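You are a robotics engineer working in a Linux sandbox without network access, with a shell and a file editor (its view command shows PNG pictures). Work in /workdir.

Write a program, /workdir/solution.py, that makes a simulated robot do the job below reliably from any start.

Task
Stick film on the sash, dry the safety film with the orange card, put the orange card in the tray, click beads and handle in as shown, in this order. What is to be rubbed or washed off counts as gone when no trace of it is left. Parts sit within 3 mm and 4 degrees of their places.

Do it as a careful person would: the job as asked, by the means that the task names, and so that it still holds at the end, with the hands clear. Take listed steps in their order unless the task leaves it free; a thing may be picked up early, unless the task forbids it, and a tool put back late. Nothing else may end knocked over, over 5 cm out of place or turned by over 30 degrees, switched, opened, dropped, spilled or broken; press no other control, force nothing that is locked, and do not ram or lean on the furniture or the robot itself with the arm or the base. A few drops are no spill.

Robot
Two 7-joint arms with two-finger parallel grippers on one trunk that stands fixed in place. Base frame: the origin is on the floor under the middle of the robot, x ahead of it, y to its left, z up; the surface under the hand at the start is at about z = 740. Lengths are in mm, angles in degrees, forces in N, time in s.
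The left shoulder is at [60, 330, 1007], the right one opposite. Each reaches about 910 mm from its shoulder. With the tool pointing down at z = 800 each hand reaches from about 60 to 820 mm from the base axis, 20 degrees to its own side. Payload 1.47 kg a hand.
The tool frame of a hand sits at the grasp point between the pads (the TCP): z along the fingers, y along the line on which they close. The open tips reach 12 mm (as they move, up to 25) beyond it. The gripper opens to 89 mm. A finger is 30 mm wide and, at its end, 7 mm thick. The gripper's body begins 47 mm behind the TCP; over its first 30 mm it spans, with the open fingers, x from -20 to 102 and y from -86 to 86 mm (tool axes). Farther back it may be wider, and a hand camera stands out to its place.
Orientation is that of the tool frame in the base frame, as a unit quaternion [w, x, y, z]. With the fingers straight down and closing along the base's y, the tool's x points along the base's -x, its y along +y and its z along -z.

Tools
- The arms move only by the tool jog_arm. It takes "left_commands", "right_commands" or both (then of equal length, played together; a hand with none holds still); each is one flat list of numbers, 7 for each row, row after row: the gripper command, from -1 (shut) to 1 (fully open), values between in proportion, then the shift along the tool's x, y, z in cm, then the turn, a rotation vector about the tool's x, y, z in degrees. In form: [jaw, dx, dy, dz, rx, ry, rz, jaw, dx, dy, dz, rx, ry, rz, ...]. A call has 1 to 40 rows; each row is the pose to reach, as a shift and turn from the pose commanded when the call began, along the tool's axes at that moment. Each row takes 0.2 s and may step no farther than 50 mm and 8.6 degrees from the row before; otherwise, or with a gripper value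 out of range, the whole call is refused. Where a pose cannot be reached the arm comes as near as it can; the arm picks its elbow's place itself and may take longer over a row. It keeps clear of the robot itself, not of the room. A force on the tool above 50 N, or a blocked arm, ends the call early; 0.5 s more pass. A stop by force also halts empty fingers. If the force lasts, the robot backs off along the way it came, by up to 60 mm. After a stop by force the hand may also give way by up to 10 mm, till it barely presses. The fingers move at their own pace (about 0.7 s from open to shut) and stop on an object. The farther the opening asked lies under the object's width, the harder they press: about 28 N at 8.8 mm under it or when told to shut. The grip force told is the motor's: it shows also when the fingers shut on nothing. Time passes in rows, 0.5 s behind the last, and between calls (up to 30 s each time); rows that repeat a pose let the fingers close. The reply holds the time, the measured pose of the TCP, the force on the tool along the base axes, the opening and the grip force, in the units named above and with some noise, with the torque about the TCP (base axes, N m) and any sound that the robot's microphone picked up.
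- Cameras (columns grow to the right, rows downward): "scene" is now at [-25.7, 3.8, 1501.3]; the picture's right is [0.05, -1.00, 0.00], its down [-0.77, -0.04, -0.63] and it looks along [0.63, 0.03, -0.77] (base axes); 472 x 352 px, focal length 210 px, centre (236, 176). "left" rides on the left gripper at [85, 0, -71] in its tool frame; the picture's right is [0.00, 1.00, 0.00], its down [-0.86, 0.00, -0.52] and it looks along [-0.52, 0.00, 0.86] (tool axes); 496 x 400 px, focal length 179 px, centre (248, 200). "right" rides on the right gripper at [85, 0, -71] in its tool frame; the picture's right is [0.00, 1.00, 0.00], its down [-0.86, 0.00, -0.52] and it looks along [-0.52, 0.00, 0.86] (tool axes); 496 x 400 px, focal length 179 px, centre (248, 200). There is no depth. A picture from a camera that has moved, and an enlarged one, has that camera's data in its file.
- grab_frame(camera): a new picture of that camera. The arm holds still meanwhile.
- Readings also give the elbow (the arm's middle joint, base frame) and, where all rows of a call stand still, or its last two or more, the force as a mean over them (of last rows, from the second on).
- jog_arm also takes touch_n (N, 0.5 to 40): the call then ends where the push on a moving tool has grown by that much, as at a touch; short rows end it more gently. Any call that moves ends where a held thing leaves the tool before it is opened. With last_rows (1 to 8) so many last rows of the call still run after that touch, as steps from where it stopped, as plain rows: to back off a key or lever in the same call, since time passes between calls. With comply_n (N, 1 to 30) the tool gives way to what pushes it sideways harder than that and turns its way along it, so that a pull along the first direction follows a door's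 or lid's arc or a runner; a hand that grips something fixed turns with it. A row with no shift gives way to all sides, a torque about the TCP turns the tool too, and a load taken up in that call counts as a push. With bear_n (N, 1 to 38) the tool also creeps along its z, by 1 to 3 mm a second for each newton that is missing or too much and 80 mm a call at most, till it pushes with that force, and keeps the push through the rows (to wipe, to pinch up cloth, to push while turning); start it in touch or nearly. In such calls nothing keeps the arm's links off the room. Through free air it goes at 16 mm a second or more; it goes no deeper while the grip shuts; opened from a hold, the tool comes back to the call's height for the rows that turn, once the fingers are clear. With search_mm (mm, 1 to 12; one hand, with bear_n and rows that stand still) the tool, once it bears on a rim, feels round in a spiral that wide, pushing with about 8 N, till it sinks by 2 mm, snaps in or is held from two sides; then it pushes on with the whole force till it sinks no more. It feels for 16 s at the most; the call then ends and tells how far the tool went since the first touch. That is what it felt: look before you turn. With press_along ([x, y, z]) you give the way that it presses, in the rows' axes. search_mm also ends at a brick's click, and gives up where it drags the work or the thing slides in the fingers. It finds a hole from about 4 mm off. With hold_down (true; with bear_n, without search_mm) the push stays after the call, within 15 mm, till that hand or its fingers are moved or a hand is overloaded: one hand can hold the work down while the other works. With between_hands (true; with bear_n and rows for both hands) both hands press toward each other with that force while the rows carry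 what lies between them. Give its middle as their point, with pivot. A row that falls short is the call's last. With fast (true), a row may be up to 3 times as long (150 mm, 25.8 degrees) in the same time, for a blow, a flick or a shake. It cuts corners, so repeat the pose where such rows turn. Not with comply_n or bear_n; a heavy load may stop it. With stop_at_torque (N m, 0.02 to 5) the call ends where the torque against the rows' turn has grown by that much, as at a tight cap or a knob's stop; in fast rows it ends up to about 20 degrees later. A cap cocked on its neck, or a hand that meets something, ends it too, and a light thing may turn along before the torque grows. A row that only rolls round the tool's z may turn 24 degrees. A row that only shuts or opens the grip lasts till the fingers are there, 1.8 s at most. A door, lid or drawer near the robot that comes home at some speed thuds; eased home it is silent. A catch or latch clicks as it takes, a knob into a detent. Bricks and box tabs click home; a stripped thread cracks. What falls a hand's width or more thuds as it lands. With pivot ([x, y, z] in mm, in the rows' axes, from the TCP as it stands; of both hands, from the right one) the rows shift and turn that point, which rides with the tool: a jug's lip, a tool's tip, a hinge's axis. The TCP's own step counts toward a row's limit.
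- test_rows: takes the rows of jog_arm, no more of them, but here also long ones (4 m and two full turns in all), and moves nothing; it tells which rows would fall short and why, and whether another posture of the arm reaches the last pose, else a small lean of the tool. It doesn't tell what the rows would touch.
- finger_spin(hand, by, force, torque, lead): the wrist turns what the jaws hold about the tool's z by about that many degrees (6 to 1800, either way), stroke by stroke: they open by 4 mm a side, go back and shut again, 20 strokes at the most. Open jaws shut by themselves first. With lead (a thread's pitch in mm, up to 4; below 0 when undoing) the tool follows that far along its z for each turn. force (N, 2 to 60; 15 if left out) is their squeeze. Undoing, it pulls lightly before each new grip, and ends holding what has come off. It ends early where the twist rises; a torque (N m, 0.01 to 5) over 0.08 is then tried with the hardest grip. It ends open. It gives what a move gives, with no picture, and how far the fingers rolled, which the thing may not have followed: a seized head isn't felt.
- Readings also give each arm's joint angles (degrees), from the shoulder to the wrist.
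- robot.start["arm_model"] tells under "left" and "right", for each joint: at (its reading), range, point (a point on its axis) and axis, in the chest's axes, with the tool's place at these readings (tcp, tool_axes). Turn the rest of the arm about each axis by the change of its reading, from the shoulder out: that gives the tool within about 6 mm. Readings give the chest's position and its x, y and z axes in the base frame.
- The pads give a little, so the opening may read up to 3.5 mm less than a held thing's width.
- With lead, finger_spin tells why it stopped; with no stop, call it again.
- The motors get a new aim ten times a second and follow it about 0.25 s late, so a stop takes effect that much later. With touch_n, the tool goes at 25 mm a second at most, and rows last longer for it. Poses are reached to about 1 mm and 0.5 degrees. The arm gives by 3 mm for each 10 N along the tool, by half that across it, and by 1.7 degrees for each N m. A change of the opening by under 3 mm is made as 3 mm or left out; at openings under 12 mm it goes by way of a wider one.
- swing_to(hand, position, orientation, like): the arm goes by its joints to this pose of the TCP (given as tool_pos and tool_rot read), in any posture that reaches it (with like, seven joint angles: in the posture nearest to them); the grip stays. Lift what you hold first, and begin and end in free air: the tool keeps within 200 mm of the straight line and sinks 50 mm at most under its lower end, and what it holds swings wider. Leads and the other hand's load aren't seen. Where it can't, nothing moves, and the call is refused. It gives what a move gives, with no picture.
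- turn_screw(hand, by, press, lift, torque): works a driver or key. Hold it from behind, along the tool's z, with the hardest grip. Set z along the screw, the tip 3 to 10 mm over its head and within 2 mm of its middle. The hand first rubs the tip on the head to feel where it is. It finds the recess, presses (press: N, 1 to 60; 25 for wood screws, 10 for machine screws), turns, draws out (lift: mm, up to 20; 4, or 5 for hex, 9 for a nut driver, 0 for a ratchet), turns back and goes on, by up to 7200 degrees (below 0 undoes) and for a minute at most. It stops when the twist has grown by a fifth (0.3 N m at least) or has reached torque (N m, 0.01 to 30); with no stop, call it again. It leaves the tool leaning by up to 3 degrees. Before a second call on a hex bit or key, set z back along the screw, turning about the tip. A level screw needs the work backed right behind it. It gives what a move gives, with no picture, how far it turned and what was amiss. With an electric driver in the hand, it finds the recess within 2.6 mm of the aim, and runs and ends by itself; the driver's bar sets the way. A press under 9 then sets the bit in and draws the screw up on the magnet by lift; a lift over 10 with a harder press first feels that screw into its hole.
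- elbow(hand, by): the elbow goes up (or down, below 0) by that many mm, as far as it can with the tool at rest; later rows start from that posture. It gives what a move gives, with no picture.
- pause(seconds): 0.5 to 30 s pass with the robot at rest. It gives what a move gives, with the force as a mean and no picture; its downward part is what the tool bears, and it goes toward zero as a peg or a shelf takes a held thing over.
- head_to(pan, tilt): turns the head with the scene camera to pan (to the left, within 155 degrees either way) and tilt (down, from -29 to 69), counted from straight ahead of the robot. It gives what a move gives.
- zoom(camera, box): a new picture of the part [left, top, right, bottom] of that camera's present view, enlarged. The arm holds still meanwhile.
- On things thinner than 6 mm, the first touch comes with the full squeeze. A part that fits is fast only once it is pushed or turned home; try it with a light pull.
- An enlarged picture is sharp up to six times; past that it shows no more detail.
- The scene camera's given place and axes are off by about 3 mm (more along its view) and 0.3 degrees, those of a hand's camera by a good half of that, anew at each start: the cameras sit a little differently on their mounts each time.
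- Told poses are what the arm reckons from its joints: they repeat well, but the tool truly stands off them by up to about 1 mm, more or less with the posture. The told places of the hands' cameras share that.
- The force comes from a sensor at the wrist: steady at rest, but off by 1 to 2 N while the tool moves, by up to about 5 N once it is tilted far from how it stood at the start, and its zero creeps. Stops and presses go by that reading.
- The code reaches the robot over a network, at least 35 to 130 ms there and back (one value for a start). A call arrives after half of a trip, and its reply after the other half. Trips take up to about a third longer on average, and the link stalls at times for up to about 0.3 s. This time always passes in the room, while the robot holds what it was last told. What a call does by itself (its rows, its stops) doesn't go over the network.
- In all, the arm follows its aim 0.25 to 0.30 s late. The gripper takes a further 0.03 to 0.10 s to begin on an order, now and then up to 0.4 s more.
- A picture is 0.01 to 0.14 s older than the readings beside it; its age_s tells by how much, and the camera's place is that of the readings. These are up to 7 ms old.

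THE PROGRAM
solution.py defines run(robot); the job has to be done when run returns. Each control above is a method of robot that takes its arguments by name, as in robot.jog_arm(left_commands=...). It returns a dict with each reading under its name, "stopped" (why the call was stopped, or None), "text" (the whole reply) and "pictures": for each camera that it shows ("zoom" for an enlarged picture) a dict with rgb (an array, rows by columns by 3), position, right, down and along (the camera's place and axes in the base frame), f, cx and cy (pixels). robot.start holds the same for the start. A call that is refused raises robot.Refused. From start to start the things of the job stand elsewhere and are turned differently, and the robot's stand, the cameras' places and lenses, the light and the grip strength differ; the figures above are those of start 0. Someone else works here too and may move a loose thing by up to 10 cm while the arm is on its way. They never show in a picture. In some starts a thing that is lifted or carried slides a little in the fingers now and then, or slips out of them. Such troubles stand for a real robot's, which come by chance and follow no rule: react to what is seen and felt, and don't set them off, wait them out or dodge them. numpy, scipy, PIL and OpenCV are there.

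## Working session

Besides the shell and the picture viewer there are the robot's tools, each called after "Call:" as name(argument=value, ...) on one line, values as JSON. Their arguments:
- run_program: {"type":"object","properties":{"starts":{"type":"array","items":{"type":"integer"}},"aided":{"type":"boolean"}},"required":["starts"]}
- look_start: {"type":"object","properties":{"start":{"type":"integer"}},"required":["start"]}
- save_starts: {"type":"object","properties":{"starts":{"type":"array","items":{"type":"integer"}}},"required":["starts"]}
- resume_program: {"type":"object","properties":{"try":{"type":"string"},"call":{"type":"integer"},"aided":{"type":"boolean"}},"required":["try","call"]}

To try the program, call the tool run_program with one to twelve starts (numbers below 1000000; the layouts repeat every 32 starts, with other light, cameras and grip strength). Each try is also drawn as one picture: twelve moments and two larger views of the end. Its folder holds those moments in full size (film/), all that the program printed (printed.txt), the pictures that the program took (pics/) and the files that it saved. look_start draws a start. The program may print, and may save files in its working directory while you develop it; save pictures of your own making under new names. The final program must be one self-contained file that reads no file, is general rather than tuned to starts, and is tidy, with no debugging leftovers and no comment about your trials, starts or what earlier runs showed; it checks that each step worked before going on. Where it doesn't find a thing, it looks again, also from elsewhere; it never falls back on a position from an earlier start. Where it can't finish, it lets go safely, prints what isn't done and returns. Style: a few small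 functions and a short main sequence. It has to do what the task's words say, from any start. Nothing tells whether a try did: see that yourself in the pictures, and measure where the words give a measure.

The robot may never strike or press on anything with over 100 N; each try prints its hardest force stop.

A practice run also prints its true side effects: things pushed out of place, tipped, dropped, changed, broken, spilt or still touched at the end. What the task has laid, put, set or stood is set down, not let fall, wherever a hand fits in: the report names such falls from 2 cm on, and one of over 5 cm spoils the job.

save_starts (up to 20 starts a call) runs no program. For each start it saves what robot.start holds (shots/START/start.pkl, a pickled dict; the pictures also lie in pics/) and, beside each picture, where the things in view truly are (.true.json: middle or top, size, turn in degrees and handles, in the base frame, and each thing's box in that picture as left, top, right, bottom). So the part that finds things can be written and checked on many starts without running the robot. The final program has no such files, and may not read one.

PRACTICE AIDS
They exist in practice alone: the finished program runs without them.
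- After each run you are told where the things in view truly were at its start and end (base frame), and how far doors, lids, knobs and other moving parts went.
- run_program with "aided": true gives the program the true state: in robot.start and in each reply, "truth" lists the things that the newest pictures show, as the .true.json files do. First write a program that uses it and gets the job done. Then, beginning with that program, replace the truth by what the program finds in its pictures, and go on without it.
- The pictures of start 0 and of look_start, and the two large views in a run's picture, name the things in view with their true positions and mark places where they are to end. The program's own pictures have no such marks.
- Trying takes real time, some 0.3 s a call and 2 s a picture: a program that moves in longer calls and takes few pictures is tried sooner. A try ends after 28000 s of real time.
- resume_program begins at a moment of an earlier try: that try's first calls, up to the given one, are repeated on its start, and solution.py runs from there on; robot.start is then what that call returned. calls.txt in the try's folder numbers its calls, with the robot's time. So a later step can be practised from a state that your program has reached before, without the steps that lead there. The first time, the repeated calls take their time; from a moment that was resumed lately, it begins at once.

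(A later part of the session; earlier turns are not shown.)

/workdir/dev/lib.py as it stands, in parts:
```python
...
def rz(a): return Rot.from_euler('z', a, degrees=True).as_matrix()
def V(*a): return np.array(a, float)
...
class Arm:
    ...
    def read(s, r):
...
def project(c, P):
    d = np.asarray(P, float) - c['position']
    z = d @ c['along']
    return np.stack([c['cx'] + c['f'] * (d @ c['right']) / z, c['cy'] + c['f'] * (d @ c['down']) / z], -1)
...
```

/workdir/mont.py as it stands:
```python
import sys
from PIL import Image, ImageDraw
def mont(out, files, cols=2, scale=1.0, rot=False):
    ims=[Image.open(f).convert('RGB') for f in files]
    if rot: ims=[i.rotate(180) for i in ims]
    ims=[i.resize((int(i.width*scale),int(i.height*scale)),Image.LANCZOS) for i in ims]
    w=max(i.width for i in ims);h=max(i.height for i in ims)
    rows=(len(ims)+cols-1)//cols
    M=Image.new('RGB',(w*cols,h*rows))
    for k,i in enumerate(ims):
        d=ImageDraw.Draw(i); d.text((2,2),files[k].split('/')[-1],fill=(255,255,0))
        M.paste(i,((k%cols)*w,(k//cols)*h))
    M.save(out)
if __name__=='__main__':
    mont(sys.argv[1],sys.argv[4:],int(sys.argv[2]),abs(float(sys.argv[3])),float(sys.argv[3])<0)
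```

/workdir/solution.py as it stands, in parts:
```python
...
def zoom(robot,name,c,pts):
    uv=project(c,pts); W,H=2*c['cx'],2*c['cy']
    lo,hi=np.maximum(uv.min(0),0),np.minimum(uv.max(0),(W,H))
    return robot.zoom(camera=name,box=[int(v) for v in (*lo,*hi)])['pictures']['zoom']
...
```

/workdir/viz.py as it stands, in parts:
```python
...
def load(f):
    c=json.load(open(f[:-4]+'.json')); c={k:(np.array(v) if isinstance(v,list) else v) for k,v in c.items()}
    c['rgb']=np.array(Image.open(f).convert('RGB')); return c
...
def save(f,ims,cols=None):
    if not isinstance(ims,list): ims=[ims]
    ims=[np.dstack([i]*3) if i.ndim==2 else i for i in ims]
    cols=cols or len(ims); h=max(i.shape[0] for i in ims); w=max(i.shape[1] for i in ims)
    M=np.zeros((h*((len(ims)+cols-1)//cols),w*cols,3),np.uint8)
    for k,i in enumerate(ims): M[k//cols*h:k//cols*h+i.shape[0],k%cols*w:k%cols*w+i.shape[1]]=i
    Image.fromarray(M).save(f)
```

Call:
run_program(starts=[1,2,3,4,5,6,7,8], aided=true)

```text
start 1: the program ran to its end; ended at 70 s after 52 calls; force stops 0; side effects: none; picture: runs/024_start1/film.png
truly, at the start (base frame, mm): safety film middle [644.0, 210.0, 790.0], turned -90.0 degrees; orange card middle [463.0, 135.0, 785.0], turned -90.0 degrees; tray top [458.0, 302.0, 744.0], turned -87.0 degrees; long bead middle [491.0, -311.0, 745.0], turned -4.0 degrees; short bead middle [538.0, -455.0, 745.0], turned -3.0 degrees; long bead middle [738.0, -444.0, 750.0], turned -94.0 degrees; short bead middle [439.0, -118.0, 745.0], turned -1.0 degrees; sash handle middle [788.0, -418.0, 749.0], turned 104.0 degrees; drip tray middle [458.0, 302.0, 751.0], turned -87.0 degrees; small sash middle [590.0, -100.0, 773.0], turned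 -90.0 degrees
truly, at the end (base frame, mm): safety film middle [644.0, 210.0, 790.0], turned -90.0 degrees; orange card middle [463.0, 135.0, 785.0], turned -90.0 degrees; tray top [458.0, 302.0, 744.0], turned -87.0 degrees; long bead middle [491.0, -311.0, 745.0], turned -4.0 degrees; short bead middle [538.0, -455.0, 745.0], turned -3.0 degrees; long bead middle [738.0, -444.0, 750.0], turned -94.0 degrees; short bead middle [439.0, -118.0, 745.0], turned -1.0 degrees; sash handle middle [788.0, -418.0, 749.0], turned 104.0 degrees; drip tray middle [458.0, 302.0, 751.0], turned -87.0 degrees
plan [ -0. -45. -18. 138. -12.  85. -12.] 0.2
plan [ -0. -45. -18. 138. -12.  85. -12.] 0.2
plan [  7.  -8. -15. 109.  -1.  68.  -8.] 0.0
plan [ 26.   4.   3. 122.  -8.  44.  34.] 0.2
plan [  7.  15.   7. 102.  11.  61. -82.] 0.2
plan [ 11.  -1.  -9. 132.  -0.  49.   7.] 0.1
plan [  -7.   10.   -8.  119.    2.   51. -103.] 0.3
plan [ -1.  52. -17.  54.  14.  76.  79.] 0.0
plan [ 25.  -0.   4. 132.   0.  49. -60.] 0.2
plan [  -9.   51.   10.   57.   -8.   68. -104.] 0.0
plan [ -0. -45. -18. 138. -12.  85. -12.] 0.2
plan [ 46.  27.  -0.  90. -10.  56.  51.] 0.2
plan [ 19.  31.  17.  81.   2.  63. -58.] 0.2
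plan [ 18.   6.  -4. 120.  -4.  42.  16.] 0.1
plan [ 20. -19.  13. 148.  -3.  40.  35.] 0.2
plan [  9. -35.  -3. 157.  -4.  46.   8.] 0.2

start 2: the program ran to its end; ended at 67 s after 52 calls; force stops 0; side effects: none; picture: runs/024_start2/film.png
truly, at the start (base frame, mm): safety film middle [644.0, 310.0, 790.0], turned -90.0 degrees; orange card middle [463.0, 235.0, 785.0], turned -90.0 degrees; tray top [513.0, 432.0, 744.0], turned -101.0 degrees; long bead middle [665.0, -368.0, 745.0], turned -114.0 degrees; short bead middle [452.0, -220.0, 745.0], turned 71.0 degrees; long bead middle [767.0, -136.0, 745.0], turned -106.0 degrees; short bead middle [428.0, -57.0, 745.0], turned -170.0 degrees; sash handle middle [483.0, -343.0, 749.0], turned -128.0 degrees; small sash middle [590.0, 0.0, 773.0], turned -90.0 degrees; drip tray middle [513.0, 432.0, 751.0], turned -101.0 degrees
truly, at the end (base frame, mm): safety film middle [644.0, 310.0, 790.0], turned -90.0 degrees; orange card middle [463.0, 235.0, 785.0], turned -90.0 degrees; tray top [513.0, 432.0, 744.0], turned -101.0 degrees; long bead middle [665.0, -368.0, 745.0], turned -114.0 degrees; short bead middle [452.0, -220.0, 745.0], turned 71.0 degrees; long bead middle [767.0, -136.0, 745.0], turned -106.0 degrees; short bead middle [428.0, -57.0, 745.0], turned -170.0 degrees; sash handle middle [483.0, -343.0, 749.0], turned -128.0 degrees; drip tray middle [513.0, 432.0, 751.0], turned -101.0 degrees
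plan [ -0. -45. -18. 138. -12.  85. -12.] 0.2
plan [ -0. -45. -18. 138. -12.  85. -12.] 0.2
plan [ 12.  -9.  -7. 109.  -2.  68.   5.] 0.0
plan [ 36.  14.   2. 108. -11.  49.  44.] 0.2
plan [ 12.  21.  13.  95.   7.  60. -70.] 0.2
plan [ -6.  30.   3.  89.  -2.  61. -69.] 0.2
plan [ 16.  -5.  -0. 137.  -0.  48.  35.] 0.2
plan [ 26.  50. -18.  61.  16.  63. 114.] 0.5
plan [ 32.   4.   4. 127.  -0.  49. 117.] 0.3
plan [ 11.  -8. -17. 139.  -3.  49. -56.] 0.2
plan [ -0. -45. -18. 138. -12.  85. -12.] 0.2
plan [ 36.  14.   2. 109. -11.  49.  44.] 0.2
plan [ 11.  21.  13.  95.   7.  60. -70.] 0.2
plan [ 11.   4.  -9. 124.   0.  40.   2.] 0.1
plan [ 13. -29.   4. 156.  -2.  41.  19.] 0.2
plan [  3. -21. -19. 146.  -5.  42. -12.] 0.2

start 3: the program ran to its end; ended at 59 s after 52 calls; force stops 0; side effects: none; picture: runs/024_start3/film.png
truly, at the start (base frame, mm): safety film middle [594.0, 160.0, 790.0], turned -90.0 degrees; orange card middle [413.0, 85.0, 785.0], turned -90.0 degrees; tray top [434.0, 233.0, 744.0], turned -89.0 degrees; long bead middle [592.0, -570.0, 745.0], turned 17.0 degrees; short bead middle [380.0, -224.0, 745.0], turned 164.0 degrees; long bead middle [678.0, -411.0, 745.0], turned 67.0 degrees; short bead middle [590.0, -411.0, 745.0], turned 8.0 degrees; sash handle middle [497.0, -393.0, 749.0], turned -44.0 degrees; drip tray middle [434.0, 233.0, 751.0], turned -89.0 degrees; small sash middle [540.0, -150.0, 773.0], turned -90.0 degrees
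truly, at the end (base frame, mm): safety film middle [594.0, 160.0, 790.0], turned -90.0 degrees; orange card middle [413.0, 85.0, 785.0], turned -90.0 degrees; tray top [434.0, 233.0, 744.0], turned -89.0 degrees; long bead middle [592.0, -570.0, 745.0], turned 17.0 degrees; short bead middle [380.0, -224.0, 745.0], turned 164.0 degrees; long bead middle [678.0, -411.0, 745.0], turned 67.0 degrees; short bead middle [590.0, -411.0, 745.0], turned 8.0 degrees; sash handle middle [497.0, -393.0, 749.0], turned -44.0 degrees; drip tray middle [434.0, 233.0, 751.0], turned -89.0 degrees
plan [ -0. -45. -18. 138. -12.  85. -12.] 0.2
plan [ -0. -45. -18. 138. -12.  85. -12.] 0.2
plan [  5. -16. -19. 115.  -3.  68. -13.] 0.1
plan [ 20.  -9.   6. 136.  -6.  42.  30.] 0.2
plan [ 11.   4.  -3. 116.  14.  59. -89.] 0.3
plan [-16.  26. -10.  96.   5.  58. -45.] 0.2
plan [ 27. -19.  -9. 151.  -4.  49. -52.] 0.2
plan [ 11.  36. -25.  83.  16.  64.  96.] 0.2
plan [ 12.  19. -22. 109.   9.  54.  67.] 0.2
plan [  6.   7. -17. 122.   3.  51.  31.] 0.1
plan [ -0. -45. -18. 138. -12.  85. -12.] 0.2
plan [ 52.  28.   1.  88. -12.  58.  58.] 0.2
plan [ 24.  28.  18.  86.   1.  60. -52.] 0.1
plan [ 21.   1.   1. 127.  -7.  41.  26.] 0.2
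plan [ 23. -22.  21. 149.  -1.  42.  44.] 0.2
plan [ 14. -37.   5. 158.  -1.  48.  19.] 0.2

start 4: the program ran to its end; ended at 67 s after 52 calls; force stops 0; side effects: none; picture: runs/024_start4/film.png
truly, at the start (base frame, mm): safety film middle [644.0, 260.0, 790.0], turned -90.0 degrees; orange card middle [463.0, 185.0, 785.0], turned -90.0 degrees; tray top [508.0, 372.0, 744.0], turned -115.0 degrees; long bead middle [442.0, -283.0, 745.0], turned 100.0 degrees; short bead middle [421.0, -56.0, 745.0], turned 6.0 degrees; long bead middle [756.0, -291.0, 745.0], turned 71.0 degrees; short bead middle [577.0, -354.0, 745.0], turned 85.0 degrees; sash handle middle [598.0, -428.0, 749.0], turned -153.0 degrees; drip tray middle [508.0, 372.0, 751.0], turned -115.0 degrees; small sash middle [590.0, -50.0, 773.0], turned -90.0 degrees
truly, at the end (base frame, mm): safety film middle [644.0, 260.0, 790.0], turned -90.0 degrees; orange card middle [463.0, 185.0, 785.0], turned -90.0 degrees; tray top [508.0, 372.0, 744.0], turned -115.0 degrees; long bead middle [442.0, -283.0, 745.0], turned 100.0 degrees; short bead middle [421.0, -56.0, 745.0], turned 6.0 degrees; long bead middle [756.0, -291.0, 745.0], turned 71.0 degrees; short bead middle [577.0, -354.0, 745.0], turned 85.0 degrees; sash handle middle [598.0, -428.0, 749.0], turned -153.0 degrees; drip tray middle [508.0, 372.0, 751.0], turned -115.0 degrees
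plan [ -0. -45. -18. 138. -12.  85. -12.] 0.2
plan [ -0. -45. -18. 138. -12.  85. -12.] 0.2
plan [ 10.  -9. -11. 110.  -2.  68.  -1.] 0.0
plan [ 31.   9.   3. 116. -10.  46.  40.] 0.2
plan [  9.  17.  10.  99.  10.  60. -76.] 0.2
plan [  6.  -9.   1. 142.   0.  48.  87.] 0.3
plan [ 32.   3.   5. 128.  -0.  49. 121.] 0.4
plan [ 11.  55. -17.  50.  14.  77. 107.] 0.0
plan [  7.  14. -11. 113.   3.  53.   0.] 0.1
plan [ -3.  13. -11. 114.   3.  53. -42.] 0.1
plan [ -0. -45. -18. 138. -12.  85. -12.] 0.2
plan [ 41.  20.   1. 100. -11.  52.  48.] 0.2
plan [ 15.  25.  15.  89.   5.  61. -64.] 0.2
plan [ 15.   5.  -6. 123.  -2.  41.   9.] 0.1
plan [ 17. -24.   9. 153.  -2.  40.  27.] 0.2
plan [  6. -24. -12. 149.  -5.  43.  -3.] 0.2

start 5: the program ran to its end; ended at 61 s after 52 calls; force stops 0; side effects: none; picture: runs/024_start5/film.png
truly, at the start (base frame, mm): safety film middle [594.0, 260.0, 790.0], turned -90.0 degrees; orange card middle [413.0, 185.0, 785.0], turned -90.0 degrees; tray top [455.0, 372.0, 744.0], turned -56.0 degrees; long bead middle [481.0, -505.0, 745.0], turned -166.0 degrees; short bead middle [396.0, -396.0, 745.0], turned 137.0 degrees; long bead middle [758.0, -382.0, 745.0], turned -26.0 degrees; short bead middle [533.0, -356.0, 745.0], turned 79.0 degrees; sash handle middle [625.0, -327.0, 749.0], turned -94.0 degrees; small sash middle [540.0, -50.0, 773.0], turned -90.0 degrees; drip tray middle [455.0, 372.0, 751.0], turned -56.0 degrees
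truly, at the end (base frame, mm): safety film middle [594.0, 260.0, 790.0], turned -90.0 degrees; orange card middle [413.0, 185.0, 785.0], turned -90.0 degrees; tray top [455.0, 372.0, 744.0], turned -56.0 degrees; long bead middle [481.0, -505.0, 745.0], turned -166.0 degrees; short bead middle [396.0, -396.0, 745.0], turned 137.0 degrees; long bead middle [758.0, -382.0, 745.0], turned -26.0 degrees; short bead middle [533.0, -356.0, 745.0], turned 79.0 degrees; sash handle middle [625.0, -327.0, 749.0], turned -94.0 degrees; drip tray middle [455.0, 372.0, 751.0], turned -56.0 degrees
plan [ -0. -45. -18. 138. -12.  85. -12.] 0.2
plan [ -0. -45. -18. 138. -12.  85. -12.] 0.2
plan [  9. -19. -10. 119.  -3.  68.   0.] 0.1
plan [ 29.   1.   8. 125. -10.  45.  43.] 0.2
plan [ 14.   8.   6. 111.  12.  57. -77.] 0.2
plan [ -3.   4. -20. 127.   2.  49. -38.] 0.2
plan [ 11. -19. -22. 150. -10.  49. -50.] 0.2
plan [ -12.   54.   16.   51.  -13.   75. -153.] 0.0
plan [  8.   7. -12. 123.   2.  50.   7.] 0.1
plan [ -6.  22.   3. 101.  -1.  57. -89.] 0.2
plan [ -0. -45. -18. 138. -12.  85. -12.] 0.2
plan [ 41.  13.   5. 109. -13.  50.  53.] 0.2
plan [ 17.  16.  14. 102.   8.  57. -64.] 0.2
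plan [ 14.  -4.  -5. 133.  -4.  39.  12.] 0.2
plan [ 18. -35.  12. 160.   2.  44.  28.] 0.2
plan [  3. -36. -11. 157.  -7.  47.  -2.] 0.2

start 6: the program ran to its end; ended at 63 s after 52 calls; force stops 0; side effects: none; picture: runs/024_start6/film.png
truly, at the start (base frame, mm): safety film middle [644.0, 310.0, 790.0], turned -90.0 degrees; orange card middle [463.0, 235.0, 785.0], turned -90.0 degrees; tray top [524.0, 433.0, 744.0], turned -84.0 degrees; long bead middle [557.0, -244.0, 745.0], turned 159.0 degrees; short bead middle [626.0, -430.0, 745.0], turned 71.0 degrees; long bead middle [698.0, -353.0, 745.0], turned -170.0 degrees; short bead middle [759.0, -135.0, 745.0], turned 174.0 degrees; sash handle middle [437.0, 2.0, 749.0], turned -76.0 degrees; small sash middle [590.0, 0.0, 773.0], turned -90.0 degrees; drip tray middle [524.0, 433.0, 751.0], turned -84.0 degrees
truly, at the end (base frame, mm): safety film middle [644.0, 310.0, 790.0], turned -90.0 degrees; orange card middle [463.0, 235.0, 785.0], turned -90.0 degrees; tray top [524.0, 433.0, 744.0], turned -84.0 degrees; long bead middle [557.0, -244.0, 745.0], turned 159.0 degrees; short bead middle [626.0, -430.0, 745.0], turned 71.0 degrees; long bead middle [698.0, -353.0, 745.0], turned -170.0 degrees; short bead middle [759.0, -135.0, 745.0], turned 174.0 degrees; sash handle middle [437.0, 2.0, 749.0], turned -76.0 degrees; drip tray middle [524.0, 433.0, 751.0], turned -84.0 degrees
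plan [ -0. -45. -18. 138. -12.  85. -12.] 0.2
plan [ -0. -45. -18. 138. -12.  85. -12.] 0.2
plan [ 12.  -9.  -7. 109.  -2.  68.   5.] 0.0
plan [ 36.  14.   2. 109. -11.  49.  44.] 0.2
plan [ 12.  21.  13.  95.   7.  60. -70.] 0.2
plan [ 17.  12.  -8. 116.   2.  52.  29.] 0.1
plan [  1.  25. -13.  98.   6.  57.   5.] 0.1
plan [  1.  37.  -5.  78.   3.  65. -14.] 0.2
plan [ 25.  51. -17.  59.  14.  66. 105.] 0.0
plan [ 36.   8.   1. 121.  -0.  51. 113.] 0.3
plan [ -0. -45. -18. 138. -12.  85. -12.] 0.2
plan [ 36.  14.   2. 109. -11.  49.  44.] 0.2
plan [ 12.  21.  13.  95.   7.  60. -70.] 0.2
plan [ 11.   4.  -9. 124.   0.  40.   2.] 0.1
plan [ 13. -29.   4. 156.  -2.  41.  19.] 0.2
plan [  3. -18. -19. 144.  -4.  42. -12.] 0.2

start 7: the program ran to its end; ended at 70 s after 52 calls; force stops 0; side effects: none; picture: runs/024_start7/film.png
truly, at the start (base frame, mm): safety film middle [594.0, 210.0, 790.0], turned -90.0 degrees; orange card middle [413.0, 135.0, 785.0], turned -90.0 degrees; tray top [410.0, 277.0, 744.0], turned -96.0 degrees; long bead middle [643.0, -398.0, 745.0], turned 114.0 degrees; short bead middle [472.0, -369.0, 745.0], turned 89.0 degrees; long bead middle [486.0, -530.0, 745.0], turned 65.0 degrees; short bead middle [588.0, -273.0, 745.0], turned -93.0 degrees; sash handle middle [787.0, -368.0, 749.0], turned 175.0 degrees; small sash middle [540.0, -100.0, 773.0], turned -90.0 degrees; drip tray middle [410.0, 277.0, 751.0], turned -96.0 degrees; sash leaflet middle [823.0, -89.0, 873.0], turned -91.0 degrees
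truly, at the end (base frame, mm): safety film middle [594.0, 210.0, 790.0], turned -90.0 degrees; orange card middle [413.0, 135.0, 785.0], turned -90.0 degrees; tray top [410.0, 277.0, 744.0], turned -96.0 degrees; long bead middle [643.0, -398.0, 745.0], turned 114.0 degrees; short bead middle [472.0, -369.0, 745.0], turned 89.0 degrees; long bead middle [486.0, -530.0, 745.0], turned 65.0 degrees; short bead middle [588.0, -273.0, 745.0], turned -93.0 degrees; sash handle middle [787.0, -368.0, 749.0], turned 175.0 degrees; drip tray middle [410.0, 277.0, 751.0], turned -96.0 degrees
plan [ -0. -45. -18. 138. -12.  85. -12.] 0.2
plan [ -0. -45. -18. 138. -12.  85. -12.] 0.2
plan [  7. -18. -15. 118.  -3.  68.  -6.] 0.1
plan [ 24.  -4.   7. 131.  -8.  43.  37.] 0.2
plan [ 13.   6.   1. 114.  14.  58. -83.] 0.2
plan [ 14.  29. -25.  95.  14.  60.  51.] 0.0
plan [  7.  -4. -13. 136.  -1.  48.  -3.] 0.1
plan [ -8.   6. -17. 124.   2.  50. -92.] 0.3
plan [ 13.  17.  -7. 110.   3.  54.   7.] 0.1
plan [ -13.   52.   19.   55.  -15.   75. -171.] 0.0
plan [ -0. -45. -18. 138. -12.  85. -12.] 0.2
plan [ 46.  20.   3.  99. -13.  53.  56.] 0.2
plan [ 20.  22.  16.  95.   5.  58. -57.] 0.1
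plan [ 17.  -2.  -2. 131.  -5.  40.  19.] 0.2
plan [ 21. -29.  17. 155.   1.  43.  36.] 0.2
plan [ 11. -47.   1. 164.  -2.  52.  13.] 0.3

start 8: the program ran to its end; ended at 68 s after 52 calls; force stops 0; side effects: none; picture: runs/024_start8/film.png
truly, at the start (base frame, mm): safety film middle [694.0, 210.0, 790.0], turned -90.0 degrees; orange card middle [513.0, 135.0, 785.0], turned -90.0 degrees; tray top [546.0, 328.0, 744.0], turned -84.0 degrees; long bead middle [562.0, -286.0, 745.0], turned 0.0 degrees; short bead middle [687.0, -490.0, 745.0], turned 42.0 degrees; long bead middle [818.0, -237.0, 745.0], turned -82.0 degrees; short bead middle [509.0, -393.0, 745.0], turned -65.0 degrees; sash handle middle [864.0, -429.0, 749.0], turned 79.0 degrees; small sash middle [640.0, -100.0, 773.0], turned -90.0 degrees; drip tray middle [546.0, 328.0, 751.0], turned -84.0 degrees
truly, at the end (base frame, mm): safety film middle [694.0, 210.0, 790.0], turned -90.0 degrees; orange card middle [513.0, 135.0, 785.0], turned -90.0 degrees; tray top [546.0, 328.0, 744.0], turned -84.0 degrees; long bead middle [562.0, -286.0, 745.0], turned 0.0 degrees; short bead middle [687.0, -490.0, 745.0], turned 42.0 degrees; long bead middle [818.0, -237.0, 745.0], turned -82.0 degrees; short bead middle [509.0, -393.0, 745.0], turned -65.0 degrees; sash handle middle [864.0, -429.0, 749.0], turned 79.0 degrees; drip tray middle [546.0, 328.0, 751.0], turned -84.0 degrees
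plan [ -1. -45. -18. 138. -12.  85. -12.] 0.2
plan [ -0. -45. -18. 138. -12.  85. -12.] 0.2
plan [  6.   2. -14.  98.   2.  69.  -9.] 0.0
plan [ 27.  12.  -1. 112.  -7.  46.  30.] 0.1
plan [  3.  25.  11.  89.   8.  65. -81.] 0.2
plan [ 12.  12.  -8. 117.   2.  52.   4.] 0.1
plan [ -4.  40. -15.  75.  10.  67.  28.] 0.2
plan [ -0.  47.  12.  68. -11.  51. -86.] 0.3
plan [  5.   3. -13. 128.   1.  49. -34.] 0.1
plan [ 12.  47. -22.  76.  26.  35.  83.] 0.3
plan [ -1. -45. -18. 138. -12.  85. -12.] 0.2
plan [45. 34. -3. 78. -7. 59. 46.] 0.2
plan [ 19.  41.  16.  64.   0.  70. -59.] 0.3
plan [ 18.  15.  -6. 109.  -2.  44.  14.] 0.1
plan [ 21. -10.   8. 140.  -7.  39.  34.] 0.2
plan [  9. -16.  -9. 142.  -4.  41.   3.] 0.2
```

```bash
cd /workdir; sed -i "/print('plan'/d" dev/kin.py solution.py; d=runs/024_start1/pics; ls $d/*.png | wc -l; python3 mont.py tmp/m.png 5 0.75 $(ls $d/*zoom.png)
```

```text
19
```

View /workdir/tmp/m.png

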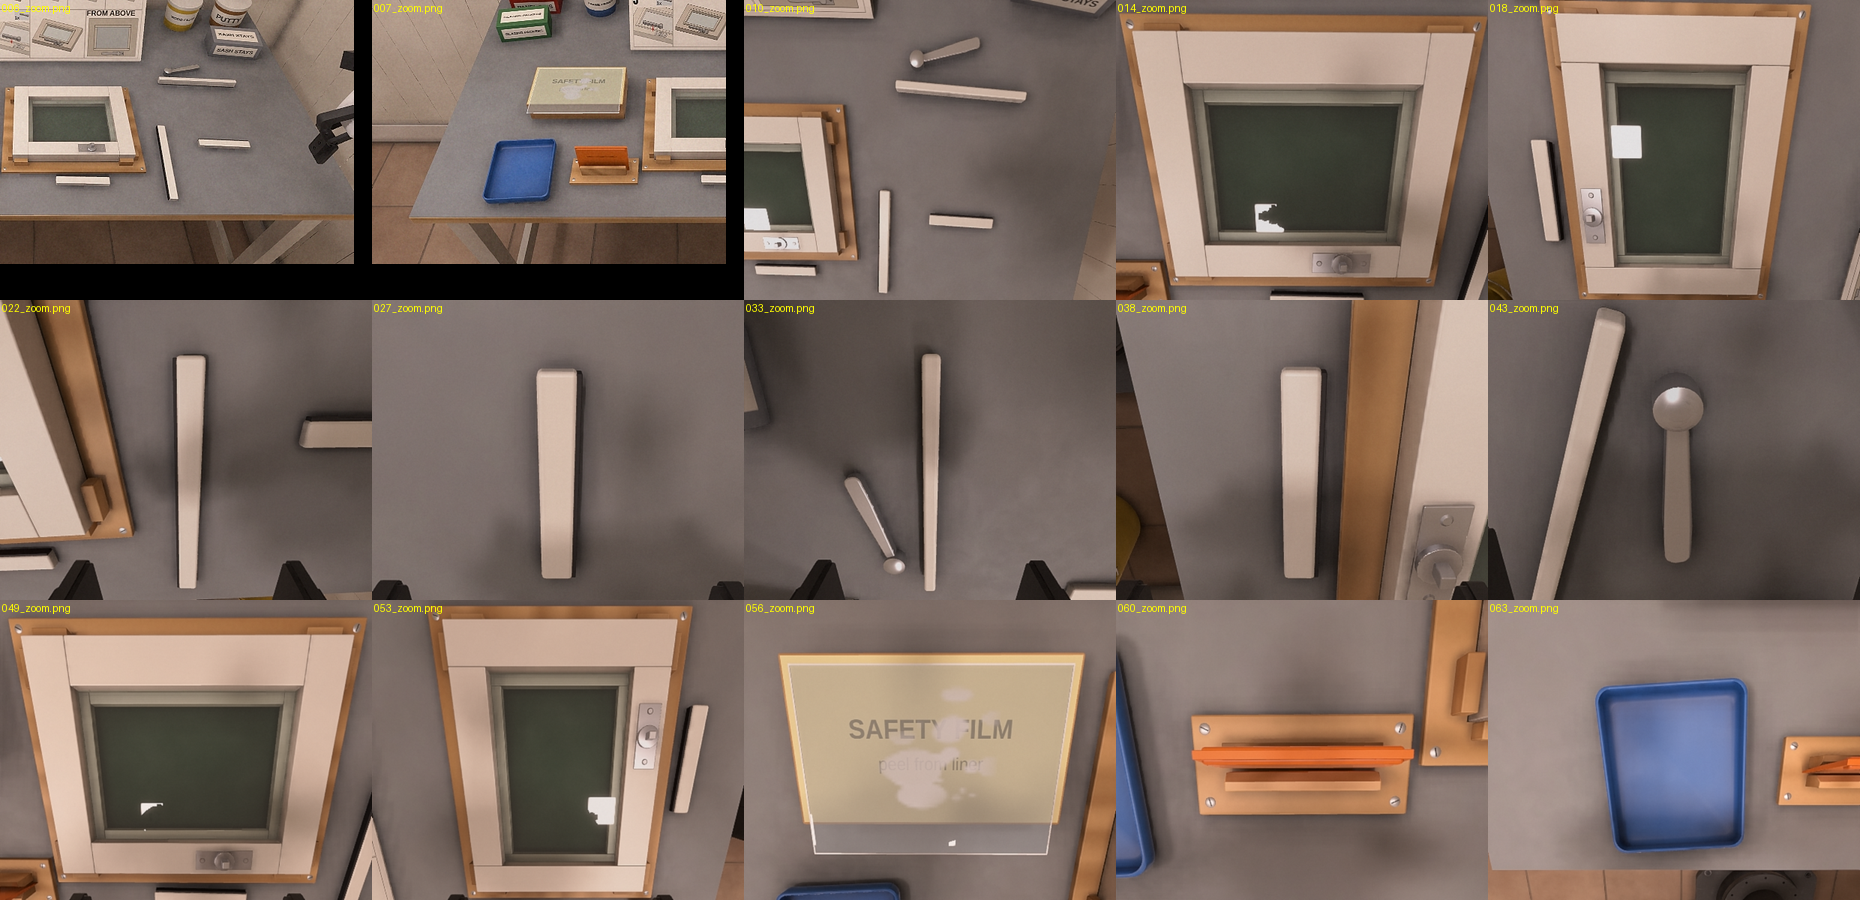

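Call:
run_program(starts=[9,10,11,12,13,14,15], aided=true)

```text
start 9: the program ran to its end; ended at 72 s after 52 calls; force stops 0; side effects: none; picture: runs/025_start9/film.png
truly, at the start (base frame, mm): safety film middle [694.0, 310.0, 790.0], turned -90.0 degrees; orange card middle [513.0, 235.0, 785.0], turned -90.0 degrees; tray top [521.0, 414.0, 744.0], turned -102.0 degrees; long bead middle [560.0, -447.0, 745.0], turned -78.0 degrees; short bead middle [799.0, -334.0, 745.0], turned -170.0 degrees; long bead middle [674.0, -205.0, 745.0], turned -175.0 degrees; short bead middle [705.0, -311.0, 745.0], turned -143.0 degrees; sash handle middle [479.0, -224.0, 749.0], turned -102.0 degrees; drip tray middle [521.0, 414.0, 751.0], turned -102.0 degrees; small sash middle [640.0, 0.0, 773.0], turned -90.0 degrees
truly, at the end (base frame, mm): safety film middle [694.0, 310.0, 790.0], turned -90.0 degrees; orange card middle [513.0, 235.0, 785.0], turned -90.0 degrees; tray top [521.0, 414.0, 744.0], turned -102.0 degrees; long bead middle [560.0, -447.0, 745.0], turned -78.0 degrees; short bead middle [799.0, -334.0, 745.0], turned -170.0 degrees; long bead middle [674.0, -205.0, 745.0], turned -175.0 degrees; short bead middle [705.0, -311.0, 745.0], turned -143.0 degrees; sash handle middle [479.0, -224.0, 749.0], turned -102.0 degrees; drip tray middle [521.0, 414.0, 751.0], turned -102.0 degrees

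start 10: the program ran to its end; ended at 63 s after 52 calls; force stops 0; side effects: none; picture: runs/025_start10/film.png
truly, at the start (base frame, mm): safety film middle [644.0, 160.0, 790.0], turned -90.0 degrees; orange card middle [463.0, 85.0, 785.0], turned -90.0 degrees; tray top [461.0, 249.0, 744.0], turned -81.0 degrees; long bead middle [508.0, -594.0, 745.0], turned -180.0 degrees; short bead middle [706.0, -483.0, 745.0], turned -129.0 degrees; long bead middle [490.0, -348.0, 745.0], turned 176.0 degrees; short bead middle [437.0, -444.0, 745.0], turned 58.0 degrees; sash handle middle [525.0, -453.0, 749.0], turned 84.0 degrees; drip tray middle [461.0, 249.0, 751.0], turned -81.0 degrees; small sash middle [590.0, -150.0, 773.0], turned -90.0 degrees
truly, at the end (base frame, mm): safety film middle [644.0, 160.0, 790.0], turned -90.0 degrees; orange card middle [463.0, 85.0, 785.0], turned -90.0 degrees; tray top [461.0, 249.0, 744.0], turned -81.0 degrees; long bead middle [508.0, -594.0, 745.0], turned -180.0 degrees; short bead middle [706.0, -483.0, 745.0], turned -129.0 degrees; long bead middle [490.0, -348.0, 745.0], turned 176.0 degrees; short bead middle [437.0, -444.0, 745.0], turned 58.0 degrees; sash handle middle [525.0, -453.0, 749.0], turned 84.0 degrees; drip tray middle [461.0, 249.0, 751.0], turned -81.0 degrees

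start 11: the program ran to its end; ended at 62 s after 52 calls; force stops 0; side effects: none; picture: runs/025_start11/film.png
truly, at the start (base frame, mm): safety film middle [594.0, 210.0, 790.0], turned -90.0 degrees; orange card middle [413.0, 135.0, 785.0], turned -90.0 degrees; tray top [453.0, 336.0, 744.0], turned -99.0 degrees; long bead middle [530.0, -475.0, 745.0], turned 113.0 degrees; short bead middle [481.0, -305.0, 745.0], turned 79.0 degrees; long bead middle [625.0, -448.0, 745.0], turned 91.0 degrees; short bead middle [709.0, -316.0, 745.0], turned 2.0 degrees; sash handle middle [410.0, -413.0, 749.0], turned 10.0 degrees; small sash middle [540.0, -100.0, 773.0], turned -90.0 degrees; drip tray middle [453.0, 336.0, 751.0], turned -99.0 degrees
truly, at the end (base frame, mm): safety film middle [594.0, 210.0, 790.0], turned -90.0 degrees; orange card middle [413.0, 135.0, 785.0], turned -90.0 degrees; tray top [453.0, 336.0, 744.0], turned -99.0 degrees; long bead middle [530.0, -475.0, 745.0], turned 113.0 degrees; short bead middle [481.0, -305.0, 745.0], turned 79.0 degrees; long bead middle [625.0, -448.0, 745.0], turned 91.0 degrees; short bead middle [709.0, -316.0, 745.0], turned 2.0 degrees; sash handle middle [410.0, -413.0, 749.0], turned 10.0 degrees; drip tray middle [453.0, 336.0, 751.0], turned -99.0 degrees

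start 12: the program ran to its end; ended at 66 s after 52 calls; force stops 0; side effects: none; picture: runs/025_start12/film.png
truly, at the start (base frame, mm): safety film middle [644.0, 260.0, 790.0], turned -90.0 degrees; orange card middle [463.0, 185.0, 785.0], turned -90.0 degrees; tray top [481.0, 383.0, 744.0], turned -68.0 degrees; long bead middle [562.0, -332.0, 745.0], turned -170.0 degrees; short bead middle [532.0, -257.0, 745.0], turned 103.0 degrees; long bead middle [793.0, -402.0, 745.0], turned -11.0 degrees; short bead middle [444.0, -158.0, 745.0], turned 180.0 degrees; sash handle middle [624.0, -424.0, 749.0], turned -171.0 degrees; drip tray middle [481.0, 383.0, 751.0], turned -68.0 degrees; small sash middle [590.0, -50.0, 773.0], turned -90.0 degrees
truly, at the end (base frame, mm): safety film middle [644.0, 260.0, 790.0], turned -90.0 degrees; orange card middle [463.0, 185.0, 785.0], turned -90.0 degrees; tray top [481.0, 383.0, 744.0], turned -68.0 degrees; long bead middle [562.0, -332.0, 745.0], turned -170.0 degrees; short bead middle [532.0, -257.0, 745.0], turned 103.0 degrees; long bead middle [793.0, -402.0, 745.0], turned -11.0 degrees; short bead middle [444.0, -158.0, 745.0], turned 180.0 degrees; sash handle middle [624.0, -424.0, 749.0], turned -171.0 degrees; drip tray middle [481.0, 383.0, 751.0], turned -68.0 degrees

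start 13: the program ran to its end; ended at 72 s after 52 calls; force stops 0; side effects: none; picture: runs/025_start13/film.png
truly, at the start (base frame, mm): safety film middle [694.0, 160.0, 790.0], turned -90.0 degrees; orange card middle [513.0, 85.0, 785.0], turned -90.0 degrees; tray top [557.0, 251.0, 744.0], turned -72.0 degrees; long bead middle [723.0, -474.0, 750.0], turned -93.0 degrees; short bead middle [579.0, -467.0, 745.0], turned 177.0 degrees; long bead middle [821.0, -228.0, 745.0], turned 75.0 degrees; short bead middle [491.0, -496.0, 745.0], turned 106.0 degrees; sash handle middle [647.0, -413.0, 749.0], turned -119.0 degrees; drip tray middle [557.0, 251.0, 751.0], turned -72.0 degrees
truly, at the end (base frame, mm): safety film middle [694.0, 160.0, 790.0], turned -90.0 degrees; orange card middle [513.0, 85.0, 785.0], turned -90.0 degrees; tray top [557.0, 251.0, 744.0], turned -72.0 degrees; long bead middle [723.0, -474.0, 750.0], turned -93.0 degrees; short bead middle [579.0, -467.0, 745.0], turned 177.0 degrees; long bead middle [821.0, -228.0, 745.0], turned 75.0 degrees; short bead middle [491.0, -496.0, 745.0], turned 106.0 degrees; sash handle middle [647.0, -413.0, 749.0], turned -119.0 degrees; drip tray middle [557.0, 251.0, 751.0], turned -72.0 degrees

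start 14: the program ran to its end; ended at 68 s after 52 calls; force stops 0; side effects: none; picture: runs/025_start14/film.png
truly, at the start (base frame, mm): safety film middle [644.0, 210.0, 790.0], turned -90.0 degrees; orange card middle [463.0, 135.0, 785.0], turned -90.0 degrees; tray top [512.0, 303.0, 744.0], turned -71.0 degrees; long bead middle [523.0, -483.0, 745.0], turned 153.0 degrees; short bead middle [721.0, -379.0, 745.0], turned 139.0 degrees; long bead middle [810.0, -322.0, 745.0], turned -85.0 degrees; short bead middle [441.0, -155.0, 745.0], turned -4.0 degrees; sash handle middle [512.0, -385.0, 749.0], turned -180.0 degrees; drip tray middle [512.0, 303.0, 751.0], turned -71.0 degrees; small sash middle [590.0, -100.0, 773.0], turned -90.0 degrees
truly, at the end (base frame, mm): safety film middle [644.0, 210.0, 790.0], turned -90.0 degrees; orange card middle [463.0, 135.0, 785.0], turned -90.0 degrees; tray top [512.0, 303.0, 744.0], turned -71.0 degrees; long bead middle [523.0, -483.0, 745.0], turned 153.0 degrees; short bead middle [721.0, -379.0, 745.0], turned 139.0 degrees; long bead middle [810.0, -322.0, 745.0], turned -85.0 degrees; short bead middle [441.0, -155.0, 745.0], turned -4.0 degrees; sash handle middle [512.0, -385.0, 749.0], turned -180.0 degrees; drip tray middle [512.0, 303.0, 751.0], turned -71.0 degrees

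start 15: the program ran to its end; ended at 63 s after 52 calls; force stops 0; side effects: none; picture: runs/025_start15/film.png
truly, at the start (base frame, mm): safety film middle [694.0, 160.0, 790.0], turned -90.0 degrees; orange card middle [513.0, 85.0, 785.0], turned -90.0 degrees; tray top [552.0, 271.0, 744.0], turned -64.0 degrees; long bead middle [533.0, -589.0, 745.0], turned -143.0 degrees; short bead middle [481.0, -401.0, 745.0], turned 155.0 degrees; long bead middle [641.0, -377.0, 745.0], turned 154.0 degrees; short bead middle [768.0, -576.0, 745.0], turned -152.0 degrees; sash handle middle [654.0, -474.0, 749.0], turned -160.0 degrees; small sash middle [640.0, -150.0, 773.0], turned -90.0 degrees; drip tray middle [552.0, 271.0, 751.0], turned -64.0 degrees
truly, at the end (base frame, mm): safety film middle [694.0, 160.0, 790.0], turned -90.0 degrees; orange card middle [513.0, 85.0, 785.0], turned -90.0 degrees; tray top [552.0, 271.0, 744.0], turned -64.0 degrees; long bead middle [533.0, -589.0, 745.0], turned -143.0 degrees; short bead middle [481.0, -401.0, 745.0], turned 155.0 degrees; long bead middle [641.0, -377.0, 745.0], turned 154.0 degrees; short bead middle [768.0, -576.0, 745.0], turned -152.0 degrees; sash handle middle [654.0, -474.0, 749.0], turned -160.0 degrees; drip tray middle [552.0, 271.0, 751.0], turned -64.0 degrees
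```

```bash
cd /workdir; cat > ds.py <<'E'
exec(open('/workdir/viz.py').read())
import pickle
G=pickle.load(open('/workdir/tmp/G.pkl','rb'))
NAMES='sceneR sceneL survey sashR1 sashR2 p0 p1 p2 p3 p4 sashL1 sashL2 film card tray'.split()
def files(s):
    d=glob.glob(f'/workdir/runs/02[45]_start{s}/pics')[0]
    return dict(zip(NAMES,sorted(glob.glob(d+'/*zoom.png'))))
def gt(s):
    T=[g for g in G[s] if g[0] not in('drip tray','sash leaflet','small sash')]
    S=V(*T[0][1])-V(54,310,12)
    return S,T
E
python3 - <<'E'
exec(open('/workdir/ds.py').read())
save('/workdir/tmp/m.png',[cv2.resize(load(files(s)[k])['rgb'],(310,250),interpolation=cv2.INTER_AREA) for k in ('p4','survey') for s in range(1,16)],6)
E
```

```text
(no output)
```

View /workdir/tmp/m.png

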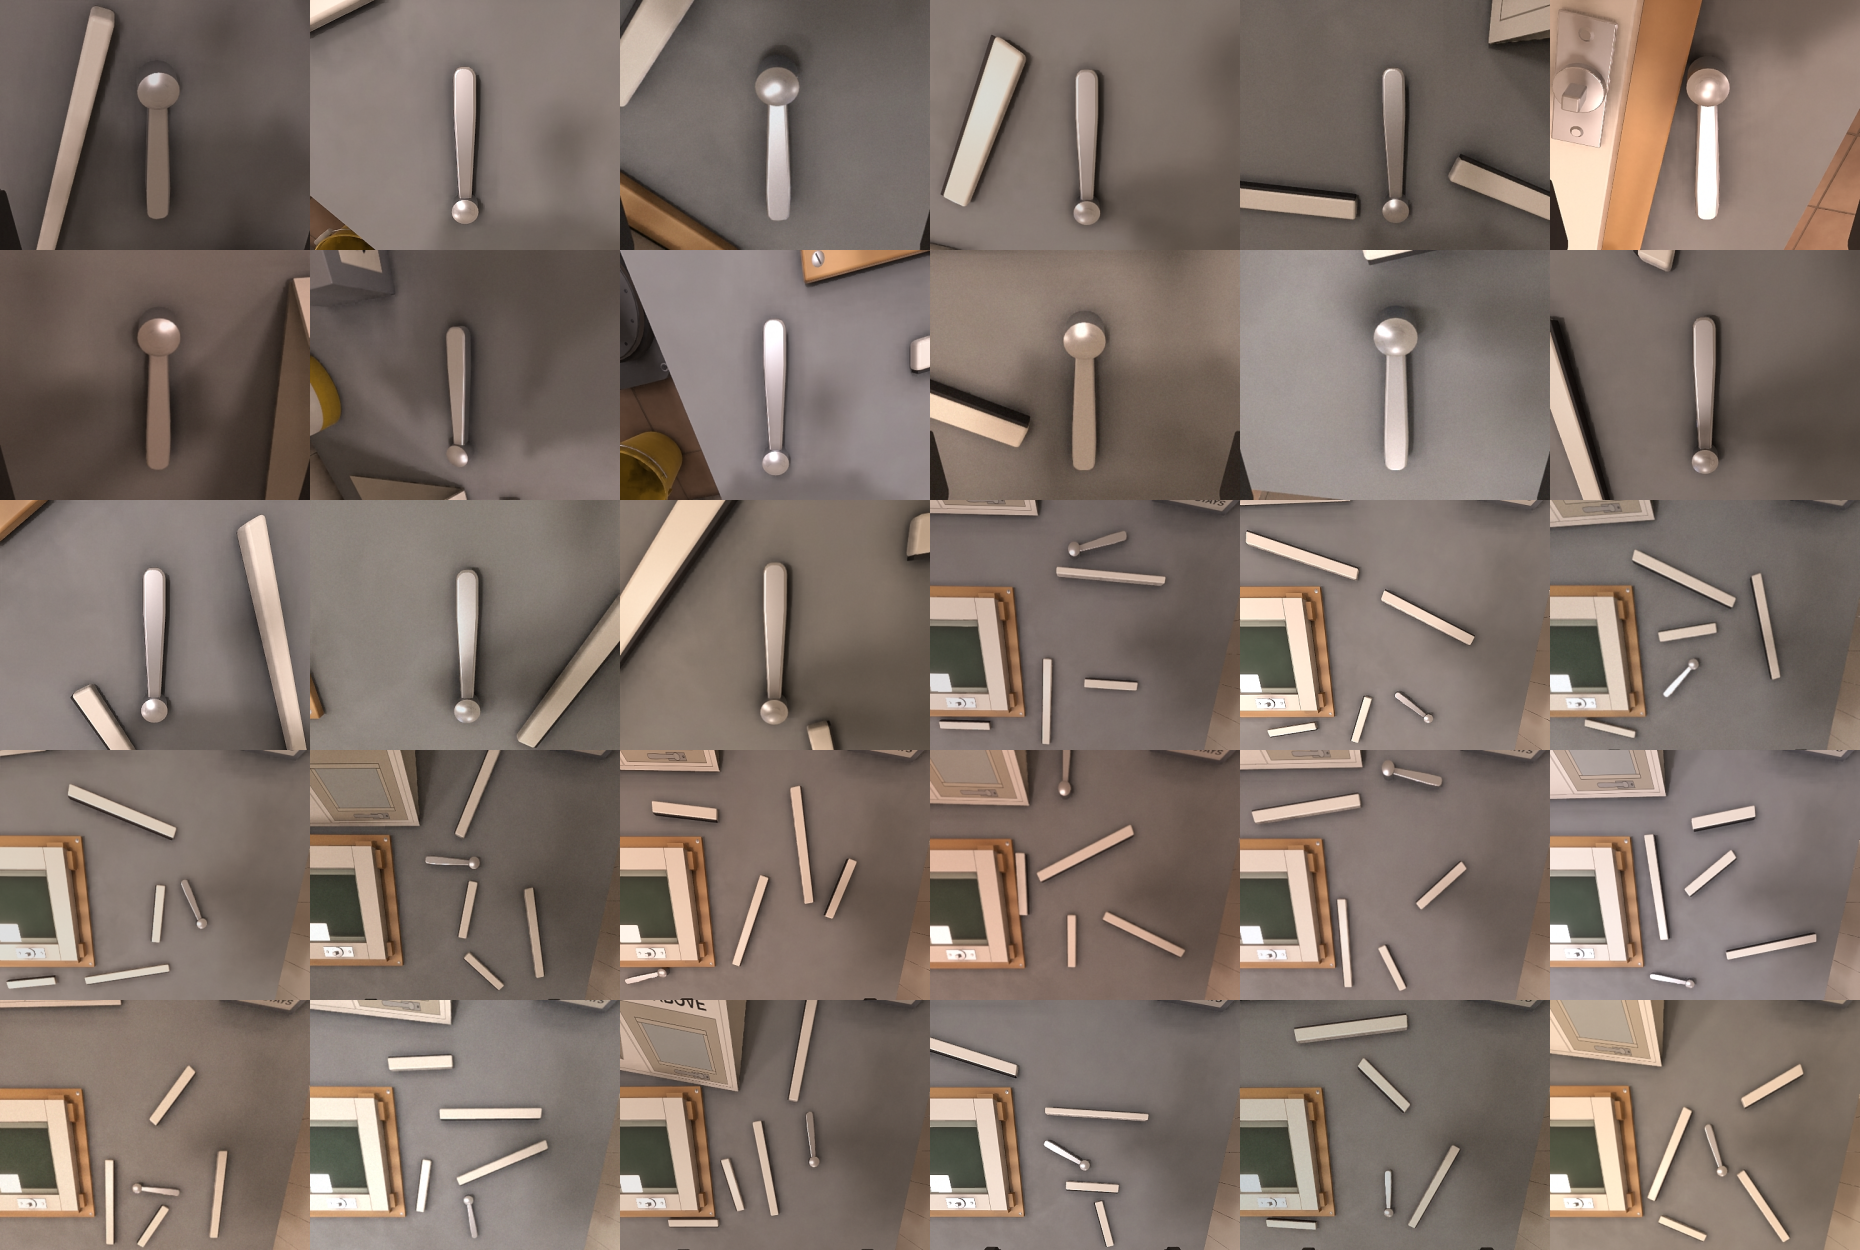

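```bash
cd /workdir; cat > tmp/a.py <<'E'
exec(open('ds.py').read())
def loc(c,P,yaw,hx,hy,z,s=5):
    u=np.arange(-hx,hx,1/s); v=np.arange(hy,-hy,-1/s)
    U,W=np.meshgrid(u,v); X=np.stack([U,W,0*U],-1)@rz(yaw).T+V(P[0],P[1],z)
    uv=(project(c,X)-.5).astype(np.float32); im=cv2.remap(c['rgb'],uv[...,0],uv[...,1],cv2.INTER_CUBIC)
    for a in range(-hx//10*10+10,hx,10): im[::6,int((a+hx)*s)]=(0,255,255)
    for a in range(-hy//10*10+10,hy,10): im[int((hy-a)*s),::6]=(0,255,255)
    return im
ims=[]
for s in (3,11,2,13):
    S,T=gt(s); ims.append(loc(load(files(s)['p4']),T[7][1],T[7][2],70,20,752,6))
for s,k in ((1,1),(4,1),(1,2),(2,0)):
    S,T=gt(s); t=T[3+k]; L='long' in t[0]
    ims.append(loc(load(files(s)['p%d'%k]),V(*t[1])+(rz(t[2])@V(50,0,0) if L else 0),t[2]+(0 if L else 90),70,20,751 if t[3] else 760,6))
S,T=gt(3)
ims.append(loc(load(files(3)['card']),T[1][1],90,70,20,820,6))
ims.append(loc(load(files(3)['sashR1']),S+V(-88,-40,0),90,70,20,781,6))
ims.append(loc(load(files(3)['film']),V(*T[0][1])+V(-55,50,0),90,70,20,790.3,6))
ims.append(loc(load(files(3)['film']),V(*T[0][1])+V(60,50,0),90,70,20,790.3,6))
ims.append(loc(load(files(3)['tray']),V(*T[2][1])+rz(T[2][2])@V(0,55,0),T[2][2],70,20,762,6))
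ims.append(loc(load(files(3)['sashR1']),S+V(85,90,0),90,70,20,778.3,6))
save('tmp/m.png',ims,2)
E
python3 tmp/a.py
```

```text
(no output)
```

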